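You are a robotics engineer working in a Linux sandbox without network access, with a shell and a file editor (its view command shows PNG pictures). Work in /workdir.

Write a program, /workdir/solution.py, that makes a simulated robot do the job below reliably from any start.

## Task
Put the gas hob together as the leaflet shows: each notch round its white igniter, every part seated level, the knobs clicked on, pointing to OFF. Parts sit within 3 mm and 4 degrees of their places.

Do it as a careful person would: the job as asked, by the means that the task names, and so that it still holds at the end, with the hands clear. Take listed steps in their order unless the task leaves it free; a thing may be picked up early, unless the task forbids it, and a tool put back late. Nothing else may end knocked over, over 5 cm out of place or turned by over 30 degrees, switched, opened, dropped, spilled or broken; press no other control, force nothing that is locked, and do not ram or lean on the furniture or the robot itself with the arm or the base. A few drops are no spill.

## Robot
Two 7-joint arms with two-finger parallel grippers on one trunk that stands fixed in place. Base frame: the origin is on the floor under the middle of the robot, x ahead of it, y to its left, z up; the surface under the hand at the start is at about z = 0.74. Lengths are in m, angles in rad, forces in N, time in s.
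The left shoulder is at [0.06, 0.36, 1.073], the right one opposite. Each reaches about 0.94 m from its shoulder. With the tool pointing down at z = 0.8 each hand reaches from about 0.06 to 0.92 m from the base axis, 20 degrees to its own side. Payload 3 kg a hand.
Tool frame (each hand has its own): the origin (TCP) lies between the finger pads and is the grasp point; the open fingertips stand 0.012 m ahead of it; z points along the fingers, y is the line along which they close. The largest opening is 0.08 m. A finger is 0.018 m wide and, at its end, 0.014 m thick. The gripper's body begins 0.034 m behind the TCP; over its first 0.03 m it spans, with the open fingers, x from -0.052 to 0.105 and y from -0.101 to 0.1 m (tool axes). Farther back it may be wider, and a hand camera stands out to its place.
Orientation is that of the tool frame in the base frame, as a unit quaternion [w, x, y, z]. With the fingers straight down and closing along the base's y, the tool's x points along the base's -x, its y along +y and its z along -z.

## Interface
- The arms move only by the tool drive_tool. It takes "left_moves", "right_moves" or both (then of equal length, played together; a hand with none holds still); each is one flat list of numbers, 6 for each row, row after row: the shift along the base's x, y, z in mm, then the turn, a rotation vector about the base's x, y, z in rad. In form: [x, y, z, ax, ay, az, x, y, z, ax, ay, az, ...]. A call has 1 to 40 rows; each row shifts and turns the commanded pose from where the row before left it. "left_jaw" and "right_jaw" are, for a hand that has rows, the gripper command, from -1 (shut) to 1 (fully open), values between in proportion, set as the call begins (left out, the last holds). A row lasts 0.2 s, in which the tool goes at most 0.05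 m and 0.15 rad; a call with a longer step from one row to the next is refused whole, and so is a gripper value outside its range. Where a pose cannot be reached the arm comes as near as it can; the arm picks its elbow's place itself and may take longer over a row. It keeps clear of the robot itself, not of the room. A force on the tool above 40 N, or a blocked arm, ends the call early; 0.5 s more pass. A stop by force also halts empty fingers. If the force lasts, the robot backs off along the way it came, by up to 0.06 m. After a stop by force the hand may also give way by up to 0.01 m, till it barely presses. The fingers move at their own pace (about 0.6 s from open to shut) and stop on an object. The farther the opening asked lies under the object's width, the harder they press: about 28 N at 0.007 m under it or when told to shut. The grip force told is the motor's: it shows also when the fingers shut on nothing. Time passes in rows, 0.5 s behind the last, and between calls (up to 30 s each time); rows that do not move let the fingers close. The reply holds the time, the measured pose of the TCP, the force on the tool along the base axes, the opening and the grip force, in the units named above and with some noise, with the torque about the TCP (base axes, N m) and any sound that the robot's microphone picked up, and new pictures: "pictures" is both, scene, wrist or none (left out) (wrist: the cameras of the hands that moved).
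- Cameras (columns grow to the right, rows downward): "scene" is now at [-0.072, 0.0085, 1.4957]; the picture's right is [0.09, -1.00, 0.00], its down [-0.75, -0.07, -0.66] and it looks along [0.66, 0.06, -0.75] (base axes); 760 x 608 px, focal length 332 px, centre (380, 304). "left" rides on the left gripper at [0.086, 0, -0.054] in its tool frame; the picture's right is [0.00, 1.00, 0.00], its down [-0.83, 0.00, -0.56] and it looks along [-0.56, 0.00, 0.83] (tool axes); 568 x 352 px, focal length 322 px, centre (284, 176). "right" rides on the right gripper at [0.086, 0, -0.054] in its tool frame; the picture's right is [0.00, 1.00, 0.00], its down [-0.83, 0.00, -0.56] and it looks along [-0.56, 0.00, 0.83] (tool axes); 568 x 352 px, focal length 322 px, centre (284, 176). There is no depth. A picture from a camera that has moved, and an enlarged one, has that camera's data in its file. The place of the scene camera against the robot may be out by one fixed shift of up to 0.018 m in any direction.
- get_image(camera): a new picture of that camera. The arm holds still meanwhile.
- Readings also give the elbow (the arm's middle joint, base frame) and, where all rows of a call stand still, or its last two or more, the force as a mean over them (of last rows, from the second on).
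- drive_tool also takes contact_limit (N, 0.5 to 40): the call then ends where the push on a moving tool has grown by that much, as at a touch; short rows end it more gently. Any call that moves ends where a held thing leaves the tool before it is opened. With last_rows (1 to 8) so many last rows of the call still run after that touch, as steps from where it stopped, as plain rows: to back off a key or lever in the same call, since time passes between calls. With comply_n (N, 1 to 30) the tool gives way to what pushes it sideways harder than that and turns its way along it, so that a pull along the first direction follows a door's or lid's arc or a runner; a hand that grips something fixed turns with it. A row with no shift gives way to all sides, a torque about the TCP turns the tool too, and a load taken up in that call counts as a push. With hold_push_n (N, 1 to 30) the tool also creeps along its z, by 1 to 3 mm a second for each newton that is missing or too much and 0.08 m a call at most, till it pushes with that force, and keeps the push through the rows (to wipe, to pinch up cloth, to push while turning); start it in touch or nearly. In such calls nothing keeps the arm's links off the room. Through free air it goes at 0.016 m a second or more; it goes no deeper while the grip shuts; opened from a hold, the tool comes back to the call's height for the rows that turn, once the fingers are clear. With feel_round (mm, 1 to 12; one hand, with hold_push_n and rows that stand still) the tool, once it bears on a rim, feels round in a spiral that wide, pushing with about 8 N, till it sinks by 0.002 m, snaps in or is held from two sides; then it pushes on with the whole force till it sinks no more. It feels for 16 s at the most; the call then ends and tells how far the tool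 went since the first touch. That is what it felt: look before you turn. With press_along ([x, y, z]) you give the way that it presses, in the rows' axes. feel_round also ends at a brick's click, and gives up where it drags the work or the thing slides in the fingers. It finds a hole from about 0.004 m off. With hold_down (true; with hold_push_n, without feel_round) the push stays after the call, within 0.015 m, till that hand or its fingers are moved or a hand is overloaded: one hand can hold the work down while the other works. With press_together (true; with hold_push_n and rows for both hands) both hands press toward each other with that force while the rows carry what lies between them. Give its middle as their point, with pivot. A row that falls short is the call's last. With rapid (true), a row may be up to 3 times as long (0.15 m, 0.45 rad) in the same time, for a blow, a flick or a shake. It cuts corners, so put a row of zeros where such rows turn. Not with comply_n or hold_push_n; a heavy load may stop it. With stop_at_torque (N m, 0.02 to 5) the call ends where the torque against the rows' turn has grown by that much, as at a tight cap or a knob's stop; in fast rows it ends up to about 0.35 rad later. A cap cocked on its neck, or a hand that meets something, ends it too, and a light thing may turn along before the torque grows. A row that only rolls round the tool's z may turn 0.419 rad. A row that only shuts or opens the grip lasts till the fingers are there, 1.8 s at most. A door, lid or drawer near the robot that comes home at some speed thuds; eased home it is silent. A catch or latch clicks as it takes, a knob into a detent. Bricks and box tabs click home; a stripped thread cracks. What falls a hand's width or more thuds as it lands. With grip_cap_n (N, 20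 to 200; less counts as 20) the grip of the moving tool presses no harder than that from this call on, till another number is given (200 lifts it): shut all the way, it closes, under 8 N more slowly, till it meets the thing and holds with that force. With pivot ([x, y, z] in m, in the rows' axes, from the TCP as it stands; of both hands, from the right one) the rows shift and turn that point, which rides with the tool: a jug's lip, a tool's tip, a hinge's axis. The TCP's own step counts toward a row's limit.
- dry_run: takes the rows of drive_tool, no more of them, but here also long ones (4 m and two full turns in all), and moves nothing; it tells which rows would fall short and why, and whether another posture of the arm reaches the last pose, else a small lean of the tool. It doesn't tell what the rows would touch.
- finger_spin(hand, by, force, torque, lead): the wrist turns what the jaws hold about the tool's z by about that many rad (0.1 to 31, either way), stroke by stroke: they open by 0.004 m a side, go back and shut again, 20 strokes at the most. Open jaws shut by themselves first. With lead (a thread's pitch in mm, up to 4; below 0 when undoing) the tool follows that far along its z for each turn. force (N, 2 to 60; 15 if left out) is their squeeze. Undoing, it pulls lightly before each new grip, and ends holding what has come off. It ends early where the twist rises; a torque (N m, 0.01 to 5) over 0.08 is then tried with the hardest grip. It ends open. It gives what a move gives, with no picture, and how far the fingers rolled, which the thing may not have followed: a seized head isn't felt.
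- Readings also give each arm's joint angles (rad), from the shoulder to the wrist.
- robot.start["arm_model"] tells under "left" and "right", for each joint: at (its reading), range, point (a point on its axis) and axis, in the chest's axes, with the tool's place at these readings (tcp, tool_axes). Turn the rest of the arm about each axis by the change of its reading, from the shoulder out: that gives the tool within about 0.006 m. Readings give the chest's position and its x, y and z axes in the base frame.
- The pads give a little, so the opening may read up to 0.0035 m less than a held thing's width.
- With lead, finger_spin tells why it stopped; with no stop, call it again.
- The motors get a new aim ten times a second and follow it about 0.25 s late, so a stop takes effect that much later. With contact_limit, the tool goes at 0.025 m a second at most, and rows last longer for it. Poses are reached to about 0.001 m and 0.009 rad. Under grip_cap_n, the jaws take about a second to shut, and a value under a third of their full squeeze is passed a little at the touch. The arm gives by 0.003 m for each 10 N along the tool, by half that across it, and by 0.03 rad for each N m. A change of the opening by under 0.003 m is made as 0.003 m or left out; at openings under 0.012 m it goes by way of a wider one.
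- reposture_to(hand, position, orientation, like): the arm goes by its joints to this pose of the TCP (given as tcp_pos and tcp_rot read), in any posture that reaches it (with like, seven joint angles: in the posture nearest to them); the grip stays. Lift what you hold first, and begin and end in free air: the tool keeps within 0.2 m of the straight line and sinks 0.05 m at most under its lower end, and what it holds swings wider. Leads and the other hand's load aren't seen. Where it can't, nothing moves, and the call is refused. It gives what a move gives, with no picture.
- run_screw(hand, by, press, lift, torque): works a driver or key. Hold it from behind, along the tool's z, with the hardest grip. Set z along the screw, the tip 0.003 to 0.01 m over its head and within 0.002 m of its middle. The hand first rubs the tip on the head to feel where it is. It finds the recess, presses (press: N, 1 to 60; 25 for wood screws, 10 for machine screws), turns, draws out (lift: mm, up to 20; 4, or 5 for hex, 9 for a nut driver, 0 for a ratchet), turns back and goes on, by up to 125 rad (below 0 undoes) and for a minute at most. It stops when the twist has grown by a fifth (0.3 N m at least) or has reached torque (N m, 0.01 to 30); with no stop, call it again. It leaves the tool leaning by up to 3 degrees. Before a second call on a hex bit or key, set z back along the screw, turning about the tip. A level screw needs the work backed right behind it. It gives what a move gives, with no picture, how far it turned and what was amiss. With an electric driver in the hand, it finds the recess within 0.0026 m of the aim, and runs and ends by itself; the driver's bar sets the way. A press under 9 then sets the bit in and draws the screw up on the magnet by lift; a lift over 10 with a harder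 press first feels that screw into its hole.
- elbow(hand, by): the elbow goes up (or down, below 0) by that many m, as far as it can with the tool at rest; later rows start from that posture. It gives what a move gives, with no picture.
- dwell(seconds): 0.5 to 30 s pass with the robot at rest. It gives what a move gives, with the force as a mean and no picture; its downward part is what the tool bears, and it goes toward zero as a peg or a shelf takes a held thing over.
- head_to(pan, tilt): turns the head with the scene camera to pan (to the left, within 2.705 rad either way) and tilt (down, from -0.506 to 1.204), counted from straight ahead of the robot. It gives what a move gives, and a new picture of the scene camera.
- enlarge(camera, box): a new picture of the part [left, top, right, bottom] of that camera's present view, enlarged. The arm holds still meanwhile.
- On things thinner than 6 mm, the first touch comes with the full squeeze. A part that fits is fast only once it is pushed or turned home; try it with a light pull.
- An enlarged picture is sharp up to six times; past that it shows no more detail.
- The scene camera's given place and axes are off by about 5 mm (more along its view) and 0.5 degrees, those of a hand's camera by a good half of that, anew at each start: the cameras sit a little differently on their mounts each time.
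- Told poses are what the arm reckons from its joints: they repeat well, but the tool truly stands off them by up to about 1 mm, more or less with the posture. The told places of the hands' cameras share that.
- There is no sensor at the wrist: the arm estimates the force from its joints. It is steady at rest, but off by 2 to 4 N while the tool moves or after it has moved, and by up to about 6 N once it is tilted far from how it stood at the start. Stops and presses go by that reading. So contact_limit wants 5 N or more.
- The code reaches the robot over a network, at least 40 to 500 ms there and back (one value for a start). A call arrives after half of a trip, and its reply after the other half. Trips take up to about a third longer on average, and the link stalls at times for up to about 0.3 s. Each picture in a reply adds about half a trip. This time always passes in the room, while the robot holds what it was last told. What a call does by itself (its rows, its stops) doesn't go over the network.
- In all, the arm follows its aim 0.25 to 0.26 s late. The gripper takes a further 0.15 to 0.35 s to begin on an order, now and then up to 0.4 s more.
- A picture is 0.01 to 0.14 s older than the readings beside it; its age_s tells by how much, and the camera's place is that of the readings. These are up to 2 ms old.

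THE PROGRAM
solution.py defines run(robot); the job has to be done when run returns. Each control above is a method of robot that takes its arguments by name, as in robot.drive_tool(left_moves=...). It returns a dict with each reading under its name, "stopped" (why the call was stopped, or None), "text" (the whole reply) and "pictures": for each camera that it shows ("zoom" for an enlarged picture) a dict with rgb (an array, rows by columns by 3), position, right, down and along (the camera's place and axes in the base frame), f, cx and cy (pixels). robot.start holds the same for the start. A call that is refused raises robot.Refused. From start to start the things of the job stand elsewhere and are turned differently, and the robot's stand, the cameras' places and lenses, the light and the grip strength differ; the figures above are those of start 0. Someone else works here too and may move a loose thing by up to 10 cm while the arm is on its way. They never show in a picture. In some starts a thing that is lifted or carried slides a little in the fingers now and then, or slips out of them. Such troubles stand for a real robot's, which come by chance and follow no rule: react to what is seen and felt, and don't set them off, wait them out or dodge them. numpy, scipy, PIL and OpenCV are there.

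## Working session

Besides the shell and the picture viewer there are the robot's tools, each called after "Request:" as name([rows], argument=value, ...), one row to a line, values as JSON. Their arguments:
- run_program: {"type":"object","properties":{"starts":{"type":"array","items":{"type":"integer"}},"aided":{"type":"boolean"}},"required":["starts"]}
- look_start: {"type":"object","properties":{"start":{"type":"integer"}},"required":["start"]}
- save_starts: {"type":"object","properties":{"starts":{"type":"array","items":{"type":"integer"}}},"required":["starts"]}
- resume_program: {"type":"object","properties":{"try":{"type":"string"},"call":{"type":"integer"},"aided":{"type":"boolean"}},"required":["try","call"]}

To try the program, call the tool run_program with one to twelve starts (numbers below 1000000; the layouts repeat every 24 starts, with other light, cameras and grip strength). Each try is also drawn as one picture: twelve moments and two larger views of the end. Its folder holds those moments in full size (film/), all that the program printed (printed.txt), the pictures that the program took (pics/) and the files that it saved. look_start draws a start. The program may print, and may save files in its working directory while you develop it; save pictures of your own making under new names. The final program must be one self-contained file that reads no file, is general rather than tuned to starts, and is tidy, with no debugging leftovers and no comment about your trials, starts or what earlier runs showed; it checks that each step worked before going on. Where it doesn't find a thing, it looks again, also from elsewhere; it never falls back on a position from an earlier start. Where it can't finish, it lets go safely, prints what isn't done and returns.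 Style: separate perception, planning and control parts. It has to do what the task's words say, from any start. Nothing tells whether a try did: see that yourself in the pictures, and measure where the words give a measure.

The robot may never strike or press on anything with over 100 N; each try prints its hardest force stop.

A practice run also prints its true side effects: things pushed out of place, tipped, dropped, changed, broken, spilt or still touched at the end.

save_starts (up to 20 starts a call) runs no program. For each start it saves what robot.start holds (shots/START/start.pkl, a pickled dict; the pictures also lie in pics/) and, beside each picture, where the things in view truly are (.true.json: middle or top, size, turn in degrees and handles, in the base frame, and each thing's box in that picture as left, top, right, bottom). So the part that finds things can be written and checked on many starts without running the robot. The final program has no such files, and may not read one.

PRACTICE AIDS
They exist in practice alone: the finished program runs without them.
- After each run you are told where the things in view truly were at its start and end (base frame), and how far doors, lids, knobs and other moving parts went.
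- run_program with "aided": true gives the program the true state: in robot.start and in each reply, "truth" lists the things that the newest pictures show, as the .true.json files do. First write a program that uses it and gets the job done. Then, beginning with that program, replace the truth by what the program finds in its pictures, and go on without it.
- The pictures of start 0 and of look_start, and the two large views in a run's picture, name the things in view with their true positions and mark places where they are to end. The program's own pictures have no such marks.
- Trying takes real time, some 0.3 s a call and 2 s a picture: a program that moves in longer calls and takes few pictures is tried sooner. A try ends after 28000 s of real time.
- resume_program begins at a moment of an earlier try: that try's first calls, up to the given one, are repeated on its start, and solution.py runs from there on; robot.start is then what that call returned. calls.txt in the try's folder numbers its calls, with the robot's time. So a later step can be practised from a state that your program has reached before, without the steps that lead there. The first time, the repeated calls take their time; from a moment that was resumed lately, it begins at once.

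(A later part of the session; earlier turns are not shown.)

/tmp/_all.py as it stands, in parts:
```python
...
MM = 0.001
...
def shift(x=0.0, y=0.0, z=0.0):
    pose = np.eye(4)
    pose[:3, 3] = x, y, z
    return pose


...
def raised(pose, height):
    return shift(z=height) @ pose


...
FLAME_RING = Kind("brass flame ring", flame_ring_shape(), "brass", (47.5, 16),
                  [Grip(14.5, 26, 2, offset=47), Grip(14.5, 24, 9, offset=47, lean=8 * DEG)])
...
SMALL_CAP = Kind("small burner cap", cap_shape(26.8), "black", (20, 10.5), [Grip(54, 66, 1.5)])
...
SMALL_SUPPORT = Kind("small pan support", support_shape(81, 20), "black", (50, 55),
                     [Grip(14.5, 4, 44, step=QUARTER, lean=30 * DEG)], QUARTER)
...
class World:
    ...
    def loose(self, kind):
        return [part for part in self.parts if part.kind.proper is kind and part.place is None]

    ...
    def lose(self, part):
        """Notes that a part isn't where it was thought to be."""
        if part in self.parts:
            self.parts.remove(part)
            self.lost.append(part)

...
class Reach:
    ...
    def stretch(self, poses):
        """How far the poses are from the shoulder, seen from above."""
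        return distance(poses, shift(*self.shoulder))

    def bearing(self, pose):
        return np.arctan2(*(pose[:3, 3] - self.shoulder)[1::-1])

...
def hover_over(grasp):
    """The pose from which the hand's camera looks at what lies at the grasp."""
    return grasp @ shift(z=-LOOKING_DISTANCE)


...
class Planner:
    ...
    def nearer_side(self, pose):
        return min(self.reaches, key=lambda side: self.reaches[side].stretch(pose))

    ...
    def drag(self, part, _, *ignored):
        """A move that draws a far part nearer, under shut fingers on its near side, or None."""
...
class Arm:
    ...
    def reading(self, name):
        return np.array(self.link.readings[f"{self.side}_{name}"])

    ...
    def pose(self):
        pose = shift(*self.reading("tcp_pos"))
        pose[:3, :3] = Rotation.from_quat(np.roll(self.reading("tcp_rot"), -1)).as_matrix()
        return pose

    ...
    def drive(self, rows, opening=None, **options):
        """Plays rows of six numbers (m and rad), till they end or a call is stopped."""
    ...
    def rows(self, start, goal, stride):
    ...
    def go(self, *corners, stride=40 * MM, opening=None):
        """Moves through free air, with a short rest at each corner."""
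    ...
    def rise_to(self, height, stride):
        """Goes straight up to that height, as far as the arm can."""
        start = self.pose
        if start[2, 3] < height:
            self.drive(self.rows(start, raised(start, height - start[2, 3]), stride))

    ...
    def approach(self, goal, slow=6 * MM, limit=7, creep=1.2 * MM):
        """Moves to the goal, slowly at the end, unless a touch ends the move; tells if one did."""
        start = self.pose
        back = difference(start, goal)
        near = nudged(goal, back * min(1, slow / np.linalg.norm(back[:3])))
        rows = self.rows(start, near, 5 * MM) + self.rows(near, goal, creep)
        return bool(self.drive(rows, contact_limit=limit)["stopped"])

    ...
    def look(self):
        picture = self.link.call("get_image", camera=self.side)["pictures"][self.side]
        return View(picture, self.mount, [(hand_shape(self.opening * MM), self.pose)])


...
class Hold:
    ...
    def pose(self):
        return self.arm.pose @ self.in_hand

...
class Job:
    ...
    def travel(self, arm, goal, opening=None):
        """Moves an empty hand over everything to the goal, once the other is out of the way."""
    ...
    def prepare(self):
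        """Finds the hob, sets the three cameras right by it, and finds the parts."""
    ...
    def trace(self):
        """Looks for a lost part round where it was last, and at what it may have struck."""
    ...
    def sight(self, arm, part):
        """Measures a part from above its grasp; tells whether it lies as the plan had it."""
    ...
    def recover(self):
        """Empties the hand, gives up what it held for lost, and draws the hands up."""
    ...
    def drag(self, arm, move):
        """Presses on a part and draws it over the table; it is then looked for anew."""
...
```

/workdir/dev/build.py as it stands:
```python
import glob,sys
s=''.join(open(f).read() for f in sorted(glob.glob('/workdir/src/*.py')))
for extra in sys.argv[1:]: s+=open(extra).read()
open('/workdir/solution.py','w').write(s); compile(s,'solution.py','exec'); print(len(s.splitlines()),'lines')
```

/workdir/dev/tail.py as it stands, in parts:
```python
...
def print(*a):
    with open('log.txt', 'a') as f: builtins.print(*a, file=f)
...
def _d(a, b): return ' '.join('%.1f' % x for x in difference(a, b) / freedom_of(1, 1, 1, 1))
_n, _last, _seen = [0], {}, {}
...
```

```bash
cd /workdir; for d in runs/033_start*; do echo == $d; sed -n '/^found/,$p' $d/log.txt | grep -v -E 'LYING|find_lying|^ERR|^Not in|REPOST' | cut -c1-150; done
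```

```text
== runs/033_start1
found 19 []
room brass flame ring small pan support
[37] t=76 MOVE left small pan support g0 at 828.0 459.7 739.7 y-0.5 t0.1 cost 0.2 lean 8 head -0 -> 801.2 409.1 740.1 y-0.5 t0.0
    [41] sight q0.68 (0.68 0.68) s0.57 d 0.1 0.7 -0.7 0.1 -0.0 -0.2 | f-t 1.0 -0.7 -1.5 t0 z[0.74, 0.795]
    grip 13.6 miss -0.4 0.5 -0.1 -0.3 -0.0 0.2
    [49] check_hold q0.56 (0.56 0.54) s0.40 d -0.3 -0.5 -0.1 0.0 -0.2 -0.0 | f-t 0.2 -0.8 -1.2 t0 z[0.769, 0.825]
    down 0.3 0.9 -1.2 0.1 -0.2 -0.1
[57] t=139 MOVE left brass flame ring g2 at 869.5 639.5 740.0 y0.0 t0.1 cost 82.8 lean 45 head -161 -> 939.5 663.7 740.0 y0.0 t0.1
    [59] sight q0.69 (0.69 0.69) s0.75 d -1.0 0.7 -1.1 0.0 0.2 -0.0 | f-t 1.5 -0.8 -1.1 t0 z[0.74, 0.756]
   F None [ 2.3  0.6 -1.3] 823.6 625.0 781.7 y-161.6 t135.1
   F stopped in row 15 (left hand): the force [ 1.1  1.  -0.4] 824.2 624.6 770.5 y-161.3 t135.2
   F None [-3.  -0.1  4.8] 894.5 648.6 770.2 y-161.3 t135.1
   F None [ 0.9 -0.3 -1.6] 893.9 648.6 847.6 y-161.3 t135.1
DRAGGED brass flame ring 868.4 640.2 738.9 y0.0 t0.0 -> 939.5 663.7 740.0 y0.0 t0.1 stretch 0.856
TRACE brass flame ring 868.4 640.2 738.9 y0.0 t0.0 -> 935.5 659.8 740.0 y0.0 t0.2
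[69] t=172 MOVE left brass flame ring g2 at 935.5 659.8 740.0 y0.0 t0.2 cost 86.9 lean 45 head -161 -> 859.9 633.9 740.3 y0.0 t0.2
    [73] sight q0.67 (0.67 0.67) s0.75 d -0.3 0.5 -1.2 0.1 0.1 -0.0 | f-t 1.3 -0.7 -1.2 t0 z[0.74, 0.756]
   F None [ 0.5  0.5 -1.2] 890.0 644.8 780.8 y-161.0 t135.1
   F stopped in row 15 (left hand): the force [ 2.2 -0.2 -0.7] 890.3 644.8 770.2 y-161.0 t135.0
   F None [ 1.   2.6 -2.1] 814.8 619.5 767.5 y-161.1 t134.9
   F None [ 0.3  2.4 -1.4] 814.3 619.4 850.4 y-160.7 t135.0
DRAGGED brass flame ring 935.3 660.3 738.8 y0.0 t0.0 -> 859.9 633.9 740.3 y0.0 t0.2 stretch 0.925
TRACE brass flame ring 935.3 660.3 738.8 y0.0 t0.0 -> 911.2 651.5 738.7 y-0.0 t0.1
[81] t=209 MOVE right small burner cap g1 at 888.9 -397.5 740.2 y-0.0 t0.0 cost 80.3 lean 45 head 177 -> 962.1 -400.8 740.2 y-0.0 t0.0
    [83] sight q0.67 (0.67 0.70) s0.65 d 3.0 -0.2 0.7 -0.0 -0.0 0.0 | f-t 1.9 -0.7 0.9 t0 z[0.74, 0.752]
   F None [-0.8  0.9 -1.9] 871.9 -396.9 778.7 y177.3 t135.0
   F stopped in row 15 (right hand): the forc [ 0.3 -0.6  0.5] 871.4 -397.2 766.6 y177.3 t135.0
   F None [-8.3  1.7  5.6] 941.2 -399.8 767.6 y-179.4 t134.8
   F None [ 0.4  0.8 -1.7] 942.4 -400.1 846.0 y177.3 t135.1
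DRAGGED small burner cap 891.9 -397.7 740.9 y-0.0 t0.0 -> 962.1 -400.8 740.2 y-0.0 t0.0 stretch 0.833
TRACE small burner cap 891.9 -397.7 740.9 y-0.0 t0.0 -> 920.8 -398.4 740.2 y0.0 t0.0
room small burner cap None
[94] t=250 MOVE right small pan support g1 at 899.6 -234.9 740.0 y-8.9 t0.1 cost 81.9 lean 45 head 188 -> 980.5 -222.8 740.0 y-8.9 t0.1
    [98] sight q0.00 (0.11 0.08) s0.70 d -3.2 -2.8 -0.2 0.2 0.2 4.5 | f-t -28.5 -2.8 -0.8 t0 z[0.74, 0.795]
setback the small pan support isn't where it was
room small pan support None
END cpu 51 mem 437
== runs/033_start2
found 19 []
[39] t=74 MOVE left brass flame ring g2 at 837.3 727.8 739.8 y0.0 t0.1 cost 82.0 lean 45 head -155 -> 901.1 758.0 739.8 y0.0 t0.1
    [43] sight q0.65 (0.65 0.65) s0.75 d -1.3 0.8 -0.7 0.1 0.2 -0.0 | f-t 1.0 0.6 -0.9 t0 z[0.74, 0.756]
   F None [-1.2 -1.8 -1. ] 793.1 708.1 781.7 y-154.6 t135.2
   F stopped in row 15 (left hand): the force [-1.  -1.4 -0.3] 793.5 707.4 770.8 y-154.6 t135.1
   F None [-3.5 -3.9  3.4] 858.2 737.8 770.7 y-155.0 t135.0
   F None [-0.3 -1.7 -2. ] 858.4 737.7 847.5 y-154.6 t135.1
DRAGGED brass flame ring 836.0 728.6 739.1 y0.0 t0.0 -> 901.1 758.0 739.8 y0.0 t0.1 stretch 0.859
TRACE brass flame ring 836.0 728.6 739.1 y0.0 t0.0 -> 899.6 756.8 738.7 y-0.0 t0.1
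[52] t=139 MOVE left brass flame ring g2 at 899.6 756.8 738.7 y-0.0 t0.1 cost 87.6 lean 45 head -155 -> 827.2 722.6 738.8 y-0.0 t0.1
    [54] sight q0.62 (0.62 0.63) s0.74 d -2.3 -0.5 0.2 0.1 0.1 -0.0 | f-t 1.3 0.3 -1.2 t0 z[0.74, 0.756]
   F None [-0.8 -2.  -0.9] 853.3 736.0 781.5 y-155.4 t135.2
   F stopped in row 16 (left hand): the force [-0.9 -1.3 -0.9] 855.6 737.0 770.8 y-154.5 t134.7
   F None [-0.1 -0.9 -1.3] 784.5 702.5 767.9 y-154.5 t134.6
   F None [-0.5 -1.7 -2.5] 784.5 702.6 849.3 y-154.5 t134.8
DRAGGED brass flame ring 897.3 756.3 738.8 y-0.0 t0.0 -> 827.2 722.6 738.8 y-0.0 t0.1 stretch 0.926
TRACE brass flame ring 897.3 756.3 738.8 y-0.0 t0.0 -> 898.7 756.2 738.5 y-0.0 t0.1
room small burner cap None
[62] t=170 MOVE right small pan support g1 at 903.2 -204.1 740.1 y-14.9 t0.1 cost 80.2 lean 45 head 190 -> 972.5 -191.3 740.1 y-14.9 t0.1
    [64] sight q0.56 (0.56 0.57) s0.66 d 1.6 0.3 -1.6 0.3 0.1 -0.0 | f-t -0.2 1.0 -2.0 t0 z[0.74, 0.795]
   F None [-0.1  2.5  0.8] 855.4 -190.6 819.5 y-169.4 t135.3
   F stopped in row 14 (right hand): the forc [0.7 1.3 0. ] 856.6 -190.5 809.5 y-169.6 t134.7
   F None [-3.3  2.3  5.7] 923.0 -177.4 809.3 y-169.6 t134.7
   F None [ 1.1 -0.7  0.6] 923.8 -178.1 848.0 y-169.6 t134.7
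DRAGGED small pan support 904.8 -203.8 738.5 y-15.0 t0.0 -> 972.5 -191.3 740.1 y-14.9 t0.1 stretch 0.859
TRACE small pan support 904.8 -203.8 738.5 y-15.0 t0.0 -> 944.9 -196.2 738.9 y59.4 t0.1
[74] t=210 MOVE right small pan support g1 at 944.9 -196.2 738.9 y59.4 t0.1 cost 83.6 lean 45 head 191 -> 866.2 -210.7 739.0 y59.4 t0.1
    [77] sight q0.56 (0.56 0.56) s0.65 d 0.6 0.7 -0.7 0.4 -0.0 0.2 | f-t -0.5 0.4 -2.2 t0 z[0.74, 0.795]
   F None [-1.   1.3  0. ] 902.3 -170.3 820.1 y-170.4 t135.2
   F stopped in row 16 (right hand): the forc [1.3 1.  1. ] 903.2 -170.5 809.6 y-169.0 t134.7
   F None [1.7 0.6 1. ] 823.1 -185.9 807.2 y-169.0 t134.7
   F None [ 2.   0.9 -0.8] 822.4 -185.9 849.6 y-168.6 t134.8
DRAGGED small pan support 945.5 -195.4 738.3 y59.5 t0.0 -> 866.2 -210.7 739.0 y59.4 t0.1 stretch 0.901
TRACE small pan support 945.5 -195.4 738.3 y59.5 t0.0 -> 945.5 -195.9 737.8 y59.8 t0.2
END cpu 85 mem 568
== runs/033_start4
found 19 []
room brass flame ring small pan support
[38] t=73 MOVE left small pan support g0 at 791.8 552.7 740.1 y-15.5 t0.1 cost 0.0 lean 0 head -16 -> 789.9 519.8 740.5 y-15.5 t0.0
    [42] sight q0.74 (0.74 0.74) s0.57 d -0.1 0.7 -0.7 0.1 0.0 -0.1 | f-t -0.4 0.3 -1.1 t0 z[0.74, 0.795]
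    grip 14.6 miss 0.3 0.1 -0.1 0.0 0.1 -0.2
    [50] check_hold q0.63 (0.63 0.64) s0.44 d -0.2 -0.1 0.1 0.1 -0.0 -0.0 | f-t -0.9 0.1 -0.0 t0 z[0.769, 0.824]
    down -0.1 -0.3 -1.2 0.1 -0.1 -0.1
[58] t=135 MOVE left brass flame ring g2 at 854.4 750.1 740.4 y-0.0 t0.1 cost 82.7 lean 45 head -154 -> 895.2 770.2 740.4 y-0.0 t0.1
    [60] sight q0.72 (0.72 0.72) s0.75 d -0.6 -0.1 0.1 0.1 0.2 -0.0 | f-t -0.2 0.0 0.5 t0 z[0.74, 0.756]
   F None [-0.3  0.1 -1. ] 810.8 729.7 783.7 y-154.0 t135.1
   F stopped in row 17 (left hand): the force [ 0.3  1.1 -1.2] 811.5 729.7 771.3 y-153.4 t135.1
   F None [-3.2  0.9  3.6] 852.4 748.9 771.3 y-153.5 t134.9
   F None [-0.5  1.9 -2.2] 852.3 749.1 846.6 y-153.1 t135.0
DRAGGED brass flame ring 853.7 750.0 740.5 y-0.0 t0.0 -> 895.2 770.2 740.4 y-0.0 t0.1 stretch 0.884
TRACE brass flame ring 853.7 750.0 740.5 y-0.0 t0.0 -> 890.6 770.0 739.4 y-0.0 t0.1
[68] t=161 MOVE left brass flame ring g2 at 890.6 770.0 739.4 y-0.0 t0.1 cost 87.1 lean 45 head -154 -> 818.9 734.6 739.5 y-0.0 t0.1
    [70] sight q0.71 (0.71 0.72) s0.74 d -2.1 -0.6 0.4 0.1 0.2 -0.0 | f-t -0.4 0.4 -0.2 t0 z[0.74, 0.756]
   F None [-0.4  0.4 -2.3] 846.0 748.1 782.8 y-153.2 t134.8
   F stopped in row 17 (left hand): the force [-0.1  1.3 -2.3] 846.5 748.9 771.2 y-153.9 t135.2
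   F None [ 1.   0.2 -1.5] 775.3 713.0 768.5 y-153.9 t135.2
   F None [ 0.3  0.3 -3.1] 774.9 713.6 850.2 y-153.9 t135.2
DRAGGED brass flame ring 888.5 769.4 739.8 y-0.0 t0.0 -> 818.9 734.6 739.5 y-0.0 t0.1 stretch 0.924
TRACE brass flame ring 888.5 769.4 739.8 y-0.0 t0.0 -> 882.8 766.6 739.5 y0.0 t0.1
[78] t=194 MOVE right small burner cap g1 at 880.9 -339.7 740.6 y0.0 t0.0 cost 80.7 lean 45 head 181 -> 962.7 -337.7 740.6 y0.0 t0.0
    [80] sight q0.76 (0.76 0.80) s0.66 d 1.3 -0.9 0.2 -0.1 -0.0 -0.0 | f-t -0.8 -0.6 0.8 t0 z[0.74, 0.752]
   F None [-1.6 -0.3  0.9] 861.9 -340.2 778.3 y-178.5 t135.0
   F stopped in row 16 (right hand): the forc [-1.1 -0.5  2.2] 862.0 -341.4 766.3 y-178.5 t135.0
   F None [-5.3 -0.1  5.2] 942.0 -338.8 766.4 y-178.2 t134.9
   F None [-1.6  0.2 -0.4] 941.6 -338.3 846.7 y-178.2 t135.0
DRAGGED small burner cap 882.2 -340.7 740.8 y-0.0 t0.0 -> 962.7 -337.7 740.6 y0.0 t0.0 stretch 0.822
TRACE small burner cap 882.2 -340.7 740.8 y-0.0 t0.0 -> 956.6 -337.1 739.8 y-0.0 t0.0
[90] t=234 MOVE right small burner cap g1 at 956.6 -337.1 739.8 y-0.0 t0.0 cost 84.1 lean 45 head 181 -> 876.6 -339.1 739.7 y-0.0 t0.0
    [94] sight q0.76 (0.76 0.81) s0.66 d 0.6 0.0 0.7 -0.0 -0.1 0.0 | f-t -0.8 -0.0 0.5 t0 z[0.74, 0.752]
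   F None [-1.8  0.4  0.2] 936.9 -337.2 777.6 y-178.2 t134.9
   F stopped in row 15 (right hand): the forc [-2.   0.4  1.4] 938.2 -338.1 766.2 y-178.8 t134.8
   F None [-0.3  0.7  1.4] 857.0 -340.1 764.0 y-178.8 t134.7
   F None [-1.  -0.4 -0.8] 857.5 -339.1 850.2 y-178.8 t134.8
DRAGGED small burner cap 957.2 -337.1 740.5 y-0.0 t0.0 -> 876.6 -339.1 739.7 y-0.0 t0.0 stretch 0.898
TRACE small burner cap 957.2 -337.1 740.5 y-0.0 t0.0 -> 953.0 -336.5 740.7 y-0.0 t0.0
[102] t=280 MOVE right small pan support g1 at 831.4 -138.2 740.7 y2.8 t0.1 cost 80.8 lean 45 head 196 -> 955.3 -102.5 740.7 y2.8 t0.1
    [104] sight q0.65 (0.65 0.65) s0.67 d 2.1 -0.2 -1.1 0.4 0.1 0.2 | f-t -0.5 0.5 -0.9 t0 z[0.74, 0.795]
   F None [-1.8 -0.3 -0.5] 782.9 -140.7 821.6 y-163.1 t135.2
   F stopped in row 14 (right hand): the forc [-0.7  0.5  1.6] 783.6 -140.9 810.0 y-164.0 t135.1
   F None [-6.8  0.   3.9] 903.7 -104.4 808.2 y-163.4 t135.3
   F None [-1.1 -0.3  0.1] 905.5 -105.0 849.5 y-164.0 t135.3
DRAGGED small pan support 833.5 -138.4 739.6 y3.0 t0.0 -> 955.3 -102.5 740.7 y2.8 t0.1 stretch 0.805
TRACE small pan support 833.5 -138.4 739.6 y3.0 t0.0 -> 903.4 -113.5 739.3 y76.3 t0.1
[118] t=332 MOVE right small pan support g1 at 903.4 -113.5 739.3 y76.3 t0.1 cost 82.5 lean 45 head 196 -> 839.0 -160.8 739.2 y76.3 t0.1
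    [120] sight q0.64 (0.64 0.64) s0.64 d 0.4 0.1 -0.0 0.2 0.0 0.0 | f-t -0.2 0.4 -1.2 t0 z[0.74, 0.795]
   F None [-2.5  0.3 -1.3] 855.6 -101.7 821.2 y-164.0 t135.1
   F stopped in row 15 (right hand): the forc [-1.5  0.1  1.7] 856.1 -101.1 809.8 y-163.5 t134.9
   F None [-0.2 -0.4  1.2] 791.6 -148.9 807.5 y-163.3 t134.7
   F None [-1.5 -0.4 -0.8] 791.1 -148.5 850.1 y-163.2 t134.8
DRAGGED small pan support 903.8 -113.4 739.3 y76.3 t0.0 -> 839.0 -160.8 739.2 y76.3 t0.1 stretch 0.879
TRACE small pan support 903.8 -113.4 739.3 y76.3 t0.0 -> 900.7 -114.4 739.7 y76.5 t0.0
END cpu 101 mem 512
== runs/033_start6
found 19 []
[37] t=74 MOVE left brass flame ring g2 at 864.9 698.1 740.2 y-0.0 t0.1 cost 83.7 lean 45 head -157 -> 917.7 720.3 740.2 y-0.0 t0.1
    [41] sight q0.68 (0.68 0.68) s0.75 d 1.0 0.5 -0.7 -0.0 0.2 -0.0 | f-t -0.0 1.6 -0.5 t0 z[0.74, 0.756]
   F None [-1.3 -0.3  2.4] 821.5 679.7 782.0 y-157.3 t135.1
   F stopped in row 16 (left hand): the force [-1.8  0.5  3.4] 822.4 679.6 770.5 y-157.3 t135.1
   F None [-5.2 -1.4  6.8] 873.5 700.7 770.1 y-157.3 t135.1
   F None [-1.7  0.5  2.2] 873.4 700.8 847.5 y-157.6 t135.2
DRAGGED brass flame ring 866.0 698.6 739.5 y0.0 t0.0 -> 917.7 720.3 740.2 y-0.0 t0.1 stretch 0.874
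TRACE brass flame ring 866.0 698.6 739.5 y0.0 t0.0 -> 909.4 704.0 739.5 y0.0 t0.1
room brass flame ring small pan support
[49] t=130 MOVE left small pan support g0 at 875.7 504.6 739.9 y-10.5 t0.1 cost 1.5 lean 22 head -11 -> 858.8 470.7 740.3 y-10.5 t0.0
    [51] sight q0.68 (0.68 0.67) s0.57 d 0.4 -0.5 -1.3 -0.1 0.2 0.1 | f-t -0.9 0.1 -1.9 t0 z[0.74, 0.795]
    grip 14.5 miss -0.7 0.0 -0.3 -0.2 -0.2 0.0
    [59] check_hold q0.55 (0.55 0.55) s0.47 d -0.2 -0.7 0.0 -0.1 0.1 0.1 | f-t -1.8 -0.3 -1.5 t0 z[0.77, 0.826]
    down 0.0 -0.1 -1.7 -0.1 0.1 -0.3
[67] t=168 MOVE left brass flame ring g2 at 909.4 704.0 739.5 y0.0 t0.1 cost 85.5 lean 45 head -158 -> 835.3 674.0 739.7 y0.0 t0.1
    [71] sight q0.70 (0.70 0.70) s0.75 d -0.3 -0.6 -0.8 -0.0 0.2 -0.0 | f-t -0.8 1.4 -1.3 t0 z[0.74, 0.756]
   F None [-1.6  1.3  2.7] 864.6 685.5 780.8 y-158.3 t135.1
   F stopped in row 16 (left hand): the force [-1.   0.7  4.8] 865.4 686.3 770.4 y-157.1 t134.9
   F None [-0.3  1.6  2.3] 791.7 657.6 767.5 y-156.6 t134.7
   F None [-1.9  0.1  2. ] 791.2 657.3 849.8 y-156.5 t135.0
DRAGGED brass flame ring 909.1 703.4 738.7 y0.0 t0.0 -> 835.3 674.0 739.7 y0.0 t0.1 stretch 0.916
TRACE brass flame ring 909.1 703.4 738.7 y0.0 t0.0 -> 897.3 698.4 739.2 y-0.0 t0.1
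[79] t=202 MOVE right small burner cap g1 at 906.8 -395.5 740.4 y0.0 t0.0 cost 81.2 lean 45 head 178 -> 962.1 -397.9 740.4 y0.0 t0.0
    [81] sight q0.75 (0.75 0.78) s0.66 d -1.3 -2.9 0.5 -0.1 -0.0 -0.0 | f-t 0.5 -0.4 0.9 t0 z[0.74, 0.752]
   F None [-0.4  3.2  3.3] 885.6 -396.7 777.7 y177.9 t135.3
   F stopped in row 16 (right hand): the forc [-0.4  1.1  2.8] 885.7 -398.4 766.9 y177.9 t135.0
   F None [-2.1  3.6  7.9] 942.4 -398.4 766.8 y178.2 t134.9
   F None [-0.3  2.5  3.1] 941.8 -398.4 846.6 y177.6 t134.9
DRAGGED small burner cap 905.5 -398.4 740.9 y-0.0 t0.0 -> 962.1 -397.9 740.4 y0.0 t0.0 stretch 0.846
TRACE small burner cap 905.5 -398.4 740.9 y-0.0 t0.0 -> 956.3 -393.7 741.3 y-0.0 t0.0
room small burner cap small pan support
[89] t=236 MOVE right small pan support g0 at 888.9 -198.8 740.4 y-9.8 t0.1 cost 2.6 lean 22 head -10 -> 850.8 -179.3 740.3 y-9.8 t0.0
    [91] sight q0.67 (0.67 0.67) s0.54 d 0.1 -2.3 -0.8 -0.1 0.1 -0.3 | f-t 0.0 -0.1 -0.9 t0 z[0.74, 0.795]
    grip 14.5 miss 0.4 0.4 0.3 0.1 0.0 0.2
    [99] check_hold q0.61 (0.61 0.61) s0.46 d 0.4 -0.6 0.3 -0.0 0.1 0.0 | f-t 0.9 -1.0 -0.2 t0 z[0.768, 0.823]
    down -0.0 0.3 -0.6 0.0 0.1 -0.1
[107] t=280 MOVE right small burner cap g1 at 956.3 -393.7 741.3 y-0.0 t0.0 cost 84.1 lean 45 head 178 -> 876.3 -390.7 741.3 y-0.0 t0.0
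    [111] sight q0.76 (0.76 0.78) s0.65 d -0.5 -3.3 -0.2 -0.1 0.0 -0.0 | f-t -0.2 -0.9 1.1 t0 z[0.74, 0.752]
   F None [0.5 2.  2. ] 936.2 -396.4 778.1 y177.3 t134.9
   F stopped in row 16 (right hand): the forc [0.7 2.1 2.6] 936.8 -396.0 766.7 y178.5 t134.8
   F None [0.9 2.  1.5] 856.5 -390.3 764.1 y178.8 t134.9
   F None [-0.9  1.6  1.2] 856.0 -390.1 850.0 y178.5 t134.9
DRAGGED small burner cap 955.8 -396.9 741.1 y-0.0 t0.0 -> 876.3 -390.7 741.3 y-0.0 t0.0 stretch 0.897
TRACE small burner cap 955.8 -396.9 741.1 y-0.0 t0.0 -> 955.2 -394.3 740.1 y0.0 t0.0
[119] t=317 MOVE right small pan support g1 at 850.8 -179.0 739.7 y-9.9 t0.1 cost 81.1 lean 45 head 193 -> 965.3 -152.8 739.7 y-9.9 t0.1
    [121] sight q0.62 (0.62 0.62) s0.65 d 0.1 -0.0 0.3 0.1 -0.1 0.1 | f-t 0.8 -0.1 -0.5 t0 z[0.74, 0.795]
   F None [-0.9  0.8  2.1] 802.0 -171.2 823.0 y-167.1 t135.0
   F stopped in row 15 (right hand): the forc [-0.8  1.8  3.8] 801.9 -170.9 810.2 y-167.1 t135.0
   F None [-5.8  0.5  5.1] 915.8 -144.4 808.7 y-167.1 t135.1
   F None [ 0.8  1.1 -0.4] 916.9 -144.4 848.9 y-167.1 t135.0
DRAGGED small pan support 850.9 -179.0 740.0 y-9.8 t0.0 -> 965.3 -152.8 739.7 y-9.9 t0.1 stretch 0.811
TRACE small pan support 850.9 -179.0 740.0 y-9.8 t0.0 -> 917.3 -156.5 738.9 y77.0 t0.2
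room small pan support None
END cpu 83 mem 517
```

```bash
cd /workdir; cat > dev/exp_drag.py <<'EOF'


def _truth_of(job, arm, part):
    arm.look(); T = [t for t in _last['truth'] if t['name'] == part.kind.name]
    t = min(T, key=lambda t: np.linalg.norm(t['centre'][:2] - part.pose[:2, 3])); return np.array(t['centre'][:2])
def _assemble(job):
    job.prepare(); w, pl = job.world, job.planner
    for kind in (FLAME_RING, SMALL_CAP, SMALL_SUPPORT):
        for mode in ('out', 'deep', 'out', 'hold', 'out', 'hold12'):
            try:
                part = max(w.loose(kind), key=lambda p: pl.reaches[pl.nearer_side(p.pose)].stretch(p.pose))
                move = pl.drag(part, None)
                if not move: print('none', kind.name); break
                arm = job.arms[move.side]; b = arm.reach.bearing(part.pose)
                d = 0.878 - arm.reach.stretch(move.grasp) if mode == 'out' else -0.04
                job.travel(arm, hover_over(move.grasp), 0); job.sight(arm, part); before = _truth_of(job, arm, part)
                arm.go(raised(move.grasp, 12 * MM))
                if arm.approach(raised(move.grasp, -8 * MM), slow=20 * MM):
                    step = shift(d * np.cos(b), d * np.sin(b)); p0 = arm.pose
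                    if mode[:4] == 'hold':
                        f = 12 if mode == 'hold12' else 22
                        r = arm.drive(np.zeros((10, 6)), hold_push_n=f, press_along=[0, 0, -1]); print('   F', arm.reading('force'), _d(arm.pose, p0))
                        r = arm.drive(arm.rows(arm.pose, step @ arm.pose, 3 * MM), hold_push_n=f, press_along=[0, 0, -1])
                    else:
                        start = raised(arm.pose, (-2.5 if mode == 'out' else -5.5) * MM)
                        arm.drive(arm.rows(arm.pose, start, 1 * MM)); print('   F', arm.reading('force'), _d(arm.pose, p0))
                        r = arm.drive(arm.rows(arm.pose, step @ arm.pose, 3 * MM))
                    print('   F', arm.reading('force'), _d(arm.pose, p0), r['stopped'])
                arm.rise_to(0.81 + kind.shape.height, 10 * MM)
                after = _truth_of(job, arm, part); print('RESULT', kind.name, mode, '%.0f' % (d / MM), (after - before) / MM)
                part.pose = shift(*(after - before)) @ part.pose
                job.travel(arm, hover_over(move.grasp), 0)
                if kind.square:
                    w.lose(part); job.trace()
            except Setback as e: print('setback', e); job.recover()
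            except Exception: print(traceback.format_exc())
Job.assemble = _assemble
EOF
python3 dev/build.py dev/tail.py dev/exp_drag.py
```

```text
2179 lines
```

Request:
run_program(starts=[0,2], aided=true)

```text
start 0: the program ran to its end; ended at 542 s after 160 calls; force stops 0; side effects: none; picture: runs/034_start0/film.png
truly, at the start (base frame, m): wok burner base middle [0.664, -0.23, 0.752], turned -58.0 degrees; brass flame ring middle [0.781, 0.656, 0.748], turned -101.0 degrees; black ring cap middle [0.636, 0.69, 0.745], turned -100.0 degrees; brass inner crown middle [0.474, -0.2, 0.749], turned -64.0 degrees; wok burner cap middle [0.502, -0.269, 0.746], turned -93.0 degrees; large burner crown middle [0.64, -0.365, 0.75], turned -128.0 degrees; large burner cap middle [0.764, -0.434, 0.746], turned -95.0 degrees; small burner crown middle [0.615, -0.474, 0.75], turned -120.0 degrees; small burner cap middle [0.901, -0.4, 0.746], turned -93.0 degrees; knob bezel middle [0.416, -0.306, 0.744], turned -108.0 degrees; knob bezel middle [0.429, -0.408, 0.744], turned -94.0 degrees; knob bezel middle [0.434, -0.491, 0.744], turned -108.0 degrees; large pan support middle [0.518, 0.449, 0.768], turned -84.0 degrees; small pan support middle [0.844, 0.451, 0.768], turned -69.0 degrees; small pan support middle [0.909, -0.244, 0.768], turned -78.0 degrees; coffee pot ring middle [0.483, 0.642, 0.746], turned -89.0 degrees
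truly, at the end (base frame, m): wok burner base middle [0.664, -0.23, 0.752], turned -58.0 degrees; brass flame ring middle [0.781, 0.656, 0.748], turned -101.0 degrees; black ring cap middle [0.636, 0.69, 0.745], turned -100.0 degrees; brass inner crown middle [0.474, -0.2, 0.749], turned -64.0 degrees; wok burner cap middle [0.502, -0.269, 0.746], turned -93.0 degrees; large burner crown middle [0.64, -0.365, 0.75], turned -128.0 degrees; large burner cap middle [0.764, -0.434, 0.746], turned -95.0 degrees; small burner crown middle [0.615, -0.474, 0.75], turned -120.0 degrees; small burner cap middle [0.955, -0.402, 0.746], turned -93.0 degrees; knob bezel middle [0.416, -0.306, 0.744], turned -108.0 degrees; knob bezel middle [0.429, -0.408, 0.744], turned -94.0 degrees; knob bezel middle [0.434, -0.491, 0.744], turned -108.0 degrees; large pan support middle [0.518, 0.449, 0.768], turned -84.0 degrees; small pan support middle [0.844, 0.451, 0.768], turned -69.0 degrees; small pan support middle [0.927, -0.239, 0.768], turned -78.0 degrees; coffee pot ring middle [0.483, 0.642, 0.746], turned -89.0 degrees

start 2: the program ran to its end; ended at 596 s after 206 calls; force stops 0; side effects: none; picture: runs/034_start2/film.png
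truly, at the start (base frame, m): wok burner base middle [0.667, -0.18, 0.752], turned -66.0 degrees; brass flame ring middle [0.835, 0.728, 0.748], turned -97.0 degrees; black ring cap middle [0.699, 0.71, 0.745], turned -89.0 degrees; brass inner crown middle [0.441, -0.117, 0.749], turned -89.0 degrees; wok burner cap middle [0.535, -0.142, 0.746], turned -99.0 degrees; large burner crown middle [0.69, -0.315, 0.75], turned -128.0 degrees; large burner cap middle [0.816, -0.397, 0.746], turned -101.0 degrees; small burner crown middle [0.672, -0.453, 0.75], turned -151.0 degrees; small burner cap middle [0.911, -0.374, 0.746], turned -81.0 degrees; knob bezel middle [0.444, -0.177, 0.744], turned -93.0 degrees; knob bezel middle [0.457, -0.255, 0.744], turned -125.0 degrees; knob bezel middle [0.491, -0.365, 0.744], turned -100.0 degrees; large pan support middle [0.593, 0.499, 0.768], turned -86.0 degrees; small pan support middle [0.865, 0.503, 0.768], turned -80.0 degrees; small pan support middle [0.905, -0.205, 0.768], turned -105.0 degrees; coffee pot ring middle [0.514, 0.704, 0.746], turned -112.0 degrees
truly, at the end (base frame, m): wok burner base middle [0.667, -0.18, 0.752], turned -66.0 degrees; brass flame ring middle [0.892, 0.753, 0.748], turned -101.0 degrees; black ring cap middle [0.689, 0.71, 0.745], turned -93.0 degrees; brass inner crown middle [0.441, -0.117, 0.749], turned -89.0 degrees; wok burner cap middle [0.535, -0.142, 0.746], turned -99.0 degrees; large burner crown middle [0.69, -0.315, 0.75], turned -128.0 degrees; large burner cap middle [0.816, -0.397, 0.746], turned -101.0 degrees; small burner crown middle [0.672, -0.453, 0.75], turned -151.0 degrees; small burner cap middle [0.911, -0.374, 0.746], turned -81.0 degrees; knob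 bezel middle [0.444, -0.177, 0.744], turned -93.0 degrees; knob bezel middle [0.457, -0.255, 0.744], turned -125.0 degrees; knob bezel middle [0.491, -0.365, 0.744], turned -100.0 degrees; large pan support middle [0.574, 0.498, 0.768], turned -80.0 degrees; small pan support middle [0.865, 0.503, 0.768], turned -80.0 degrees; small pan support middle [0.921, -0.171, 0.768], turned -99.0 degrees; coffee pot ring middle [0.514, 0.704, 0.746], turned -112.0 degrees
```

```bash
cd /workdir; for d in runs/034_start*; do echo == $d; sed -n '/^found/,$p' $d/log.txt | grep -v -E 'LYING|find_lying|^ERR|^Not in|REPOST|sight|TRACE' | cut -c1-150; done
```

```text
== runs/034_start0
found 19 []
none brass flame ring
   F [-4.   1.3  6.9] 0.1 -0.1 -0.1 -0.0 -0.1 0.0
   F [-3.7 -0.2  5.7] 56.8 -2.9 0.0 0.2 -0.3 0.3 None
RESULT small burner cap out 58 [54. -2.]
none small burner cap
   F [-2.6 -0.4  7.8] 0.0 0.0 0.0 0.0 -0.1 -0.0
   F [-2.1  0.1  0.2] 72.3 9.8 -2.2 0.0 0.0 0.0 None
RESULT small pan support out 72 [8. 2.]
   F [-4.8  1.1 12.1] 0.0 -0.2 0.0 0.0 -0.3 0.0
   F [-2.3  0.9  7.6] -38.8 -6.0 -0.9 0.1 -0.3 0.2 None
RESULT small pan support deep -40 [-3. -1.]
   F [-2.7 -0.7  5.3] 0.0 0.0 0.0 0.0 -0.1 -0.0
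   F [-2.1 -0.3  2.1] 66.3 8.3 -2.8 0.0 0.0 0.0 None
RESULT small pan support out 66 [6. 2.]
   F [-2.8  0.7 21.5] 2.4 -0.1 -0.2 0.2 -0.9 0.0
   F [-8.  -1.1 19.8] -38.3 -5.7 -2.8 0.0 -0.6 -0.0 None
RESULT small pan support hold -40 [1. 0.]
   F [-2.8  0.   5.1] 0.1 -0.2 0.0 0.0 -0.1 0.0
   F [-2.1  0.3  0.9] 58.4 6.9 -2.7 0.0 0.0 -0.1 None
RESULT small pan support out 59 [6. 2.]
   F [-5.3 -1.3 11.8] 0.1 -0.1 -0.1 0.1 -0.4 0.0
   F [-5.4 -2.4 12.6] -38.8 -5.3 -2.6 0.1 -0.3 -0.1 None
RESULT small pan support hold12 -40 [-1.  0.]
END cpu 168 mem 548
== runs/034_start2
found 19 []
   F [-1.8 -1.9  4.9] 0.0 0.1 -0.1 -0.0 -0.1 0.1
   F [-3.4 -2.5  4.6] 58.9 28.2 -0.1 -0.0 -0.1 0.1 None
RESULT brass flame ring out 66 [55. 27.]
   F [-0.3 -1.9  6.3] -0.2 0.3 -0.1 -0.1 -0.1 0.1
    [59] drive_tool row 14 (left hand): the arm was blocked (forearm on something outside) heard=None open 0.0 0.0
   F [-1.  -2.5 -1.2] -30.3 -13.7 -2.6 -0.1 -0.0 0.1 stopped in row 14 (left hand): the arm was blocked (forearm on something outside); the commanded 
RESULT brass flame ring deep -40 [-1. -1.]
   F [-2.  -1.2  3. ] 0.0 0.2 0.0 0.1 -0.2 0.0
   F [-2.  -2.4  2.9] 5.7 2.8 0.0 -0.2 -0.3 -0.1 None
RESULT brass flame ring out 7 [3. 1.]
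   F [-2.5 -1.5 22.8] 3.5 2.3 0.0 0.6 -1.6 -0.0
    [79] drive_tool row 14 (left hand): the arm was blocked (forearm on something outside) heard=None open 0.0 0.0
   F [-1.3 -3.   3.1] -26.5 -12.3 -0.6 0.2 -1.7 0.1 stopped in row 14 (left hand): the arm was blocked (forearm on something outside); the commanded p
RESULT brass flame ring hold -40 [-16.  -9.]
   F [-1.1 -2.3  2.6] 0.1 0.1 0.0 0.0 -0.2 -0.0
   F [-2.1 -2.8  2.8] 19.0 8.8 -0.2 0.0 -0.2 -0.0 None
RESULT brass flame ring out 21 [16.  7.]
   F [-0.3 -1.8 12.7] 1.8 1.7 0.1 0.3 -0.8 -0.1
   F [ 8.7  2.6 11.9] -32.1 -14.9 -15.9 0.4 -0.8 -0.0 None
    [100] drive_tool row 3 (left hand): the arm was blocked (forearm on something outside) heard=None open 0.0 0.0
RESULT brass flame ring hold12 -40 [0. 0.]
none small burner cap
   F [ 0.5 -0.9  2.2] 0.1 -0.2 -0.1 0.0 -0.1 -0.0
   F [-0.4  1.7  0.5] 63.5 10.3 -3.4 -0.0 -0.0 0.1 None
RESULT small pan support out 65 [21.  6.]
   F [-1.1 -1.1  8.5] 0.1 -0.1 0.0 -0.0 -0.2 0.1
   F [7.4 0.5 5.9] -36.1 -7.2 -0.3 0.1 -0.5 -0.2 None
RESULT small pan support deep -40 [-14.   2.]
   F [0.3 1.  3.6] 0.2 -0.2 0.0 0.0 0.0 0.0
   F [-0.1  0.8  1.7] 55.4 9.6 -3.3 -0.0 0.1 0.0 None
RESULT small pan support out 55 [24.  7.]
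   F [ 0.4 -0.3 22.6] 2.2 1.7 0.1 0.4 -1.0 -0.0
   F [18.   5.2 20.4] -32.3 -5.0 -0.1 0.9 -1.4 -0.1 None
RESULT small pan support hold -40 [-18.   6.]
   F [0.6 0.9 4.8] 0.1 0.0 0.0 0.0 -0.1 0.0
   F [-6.4 -0.4  5.6] 46.5 9.7 -0.3 0.0 0.0 0.0 None
RESULT small pan support out 49 [20.  6.]
   F [ 2.4  4.1 12.2] 0.9 0.1 0.2 0.3 -0.7 0.1
   F [11.9  6.3 13.1] -35.7 -6.3 0.0 0.4 -1.1 0.1 None
RESULT small pan support hold12 -40 [-17.   7.]
END cpu 167 mem 507
```

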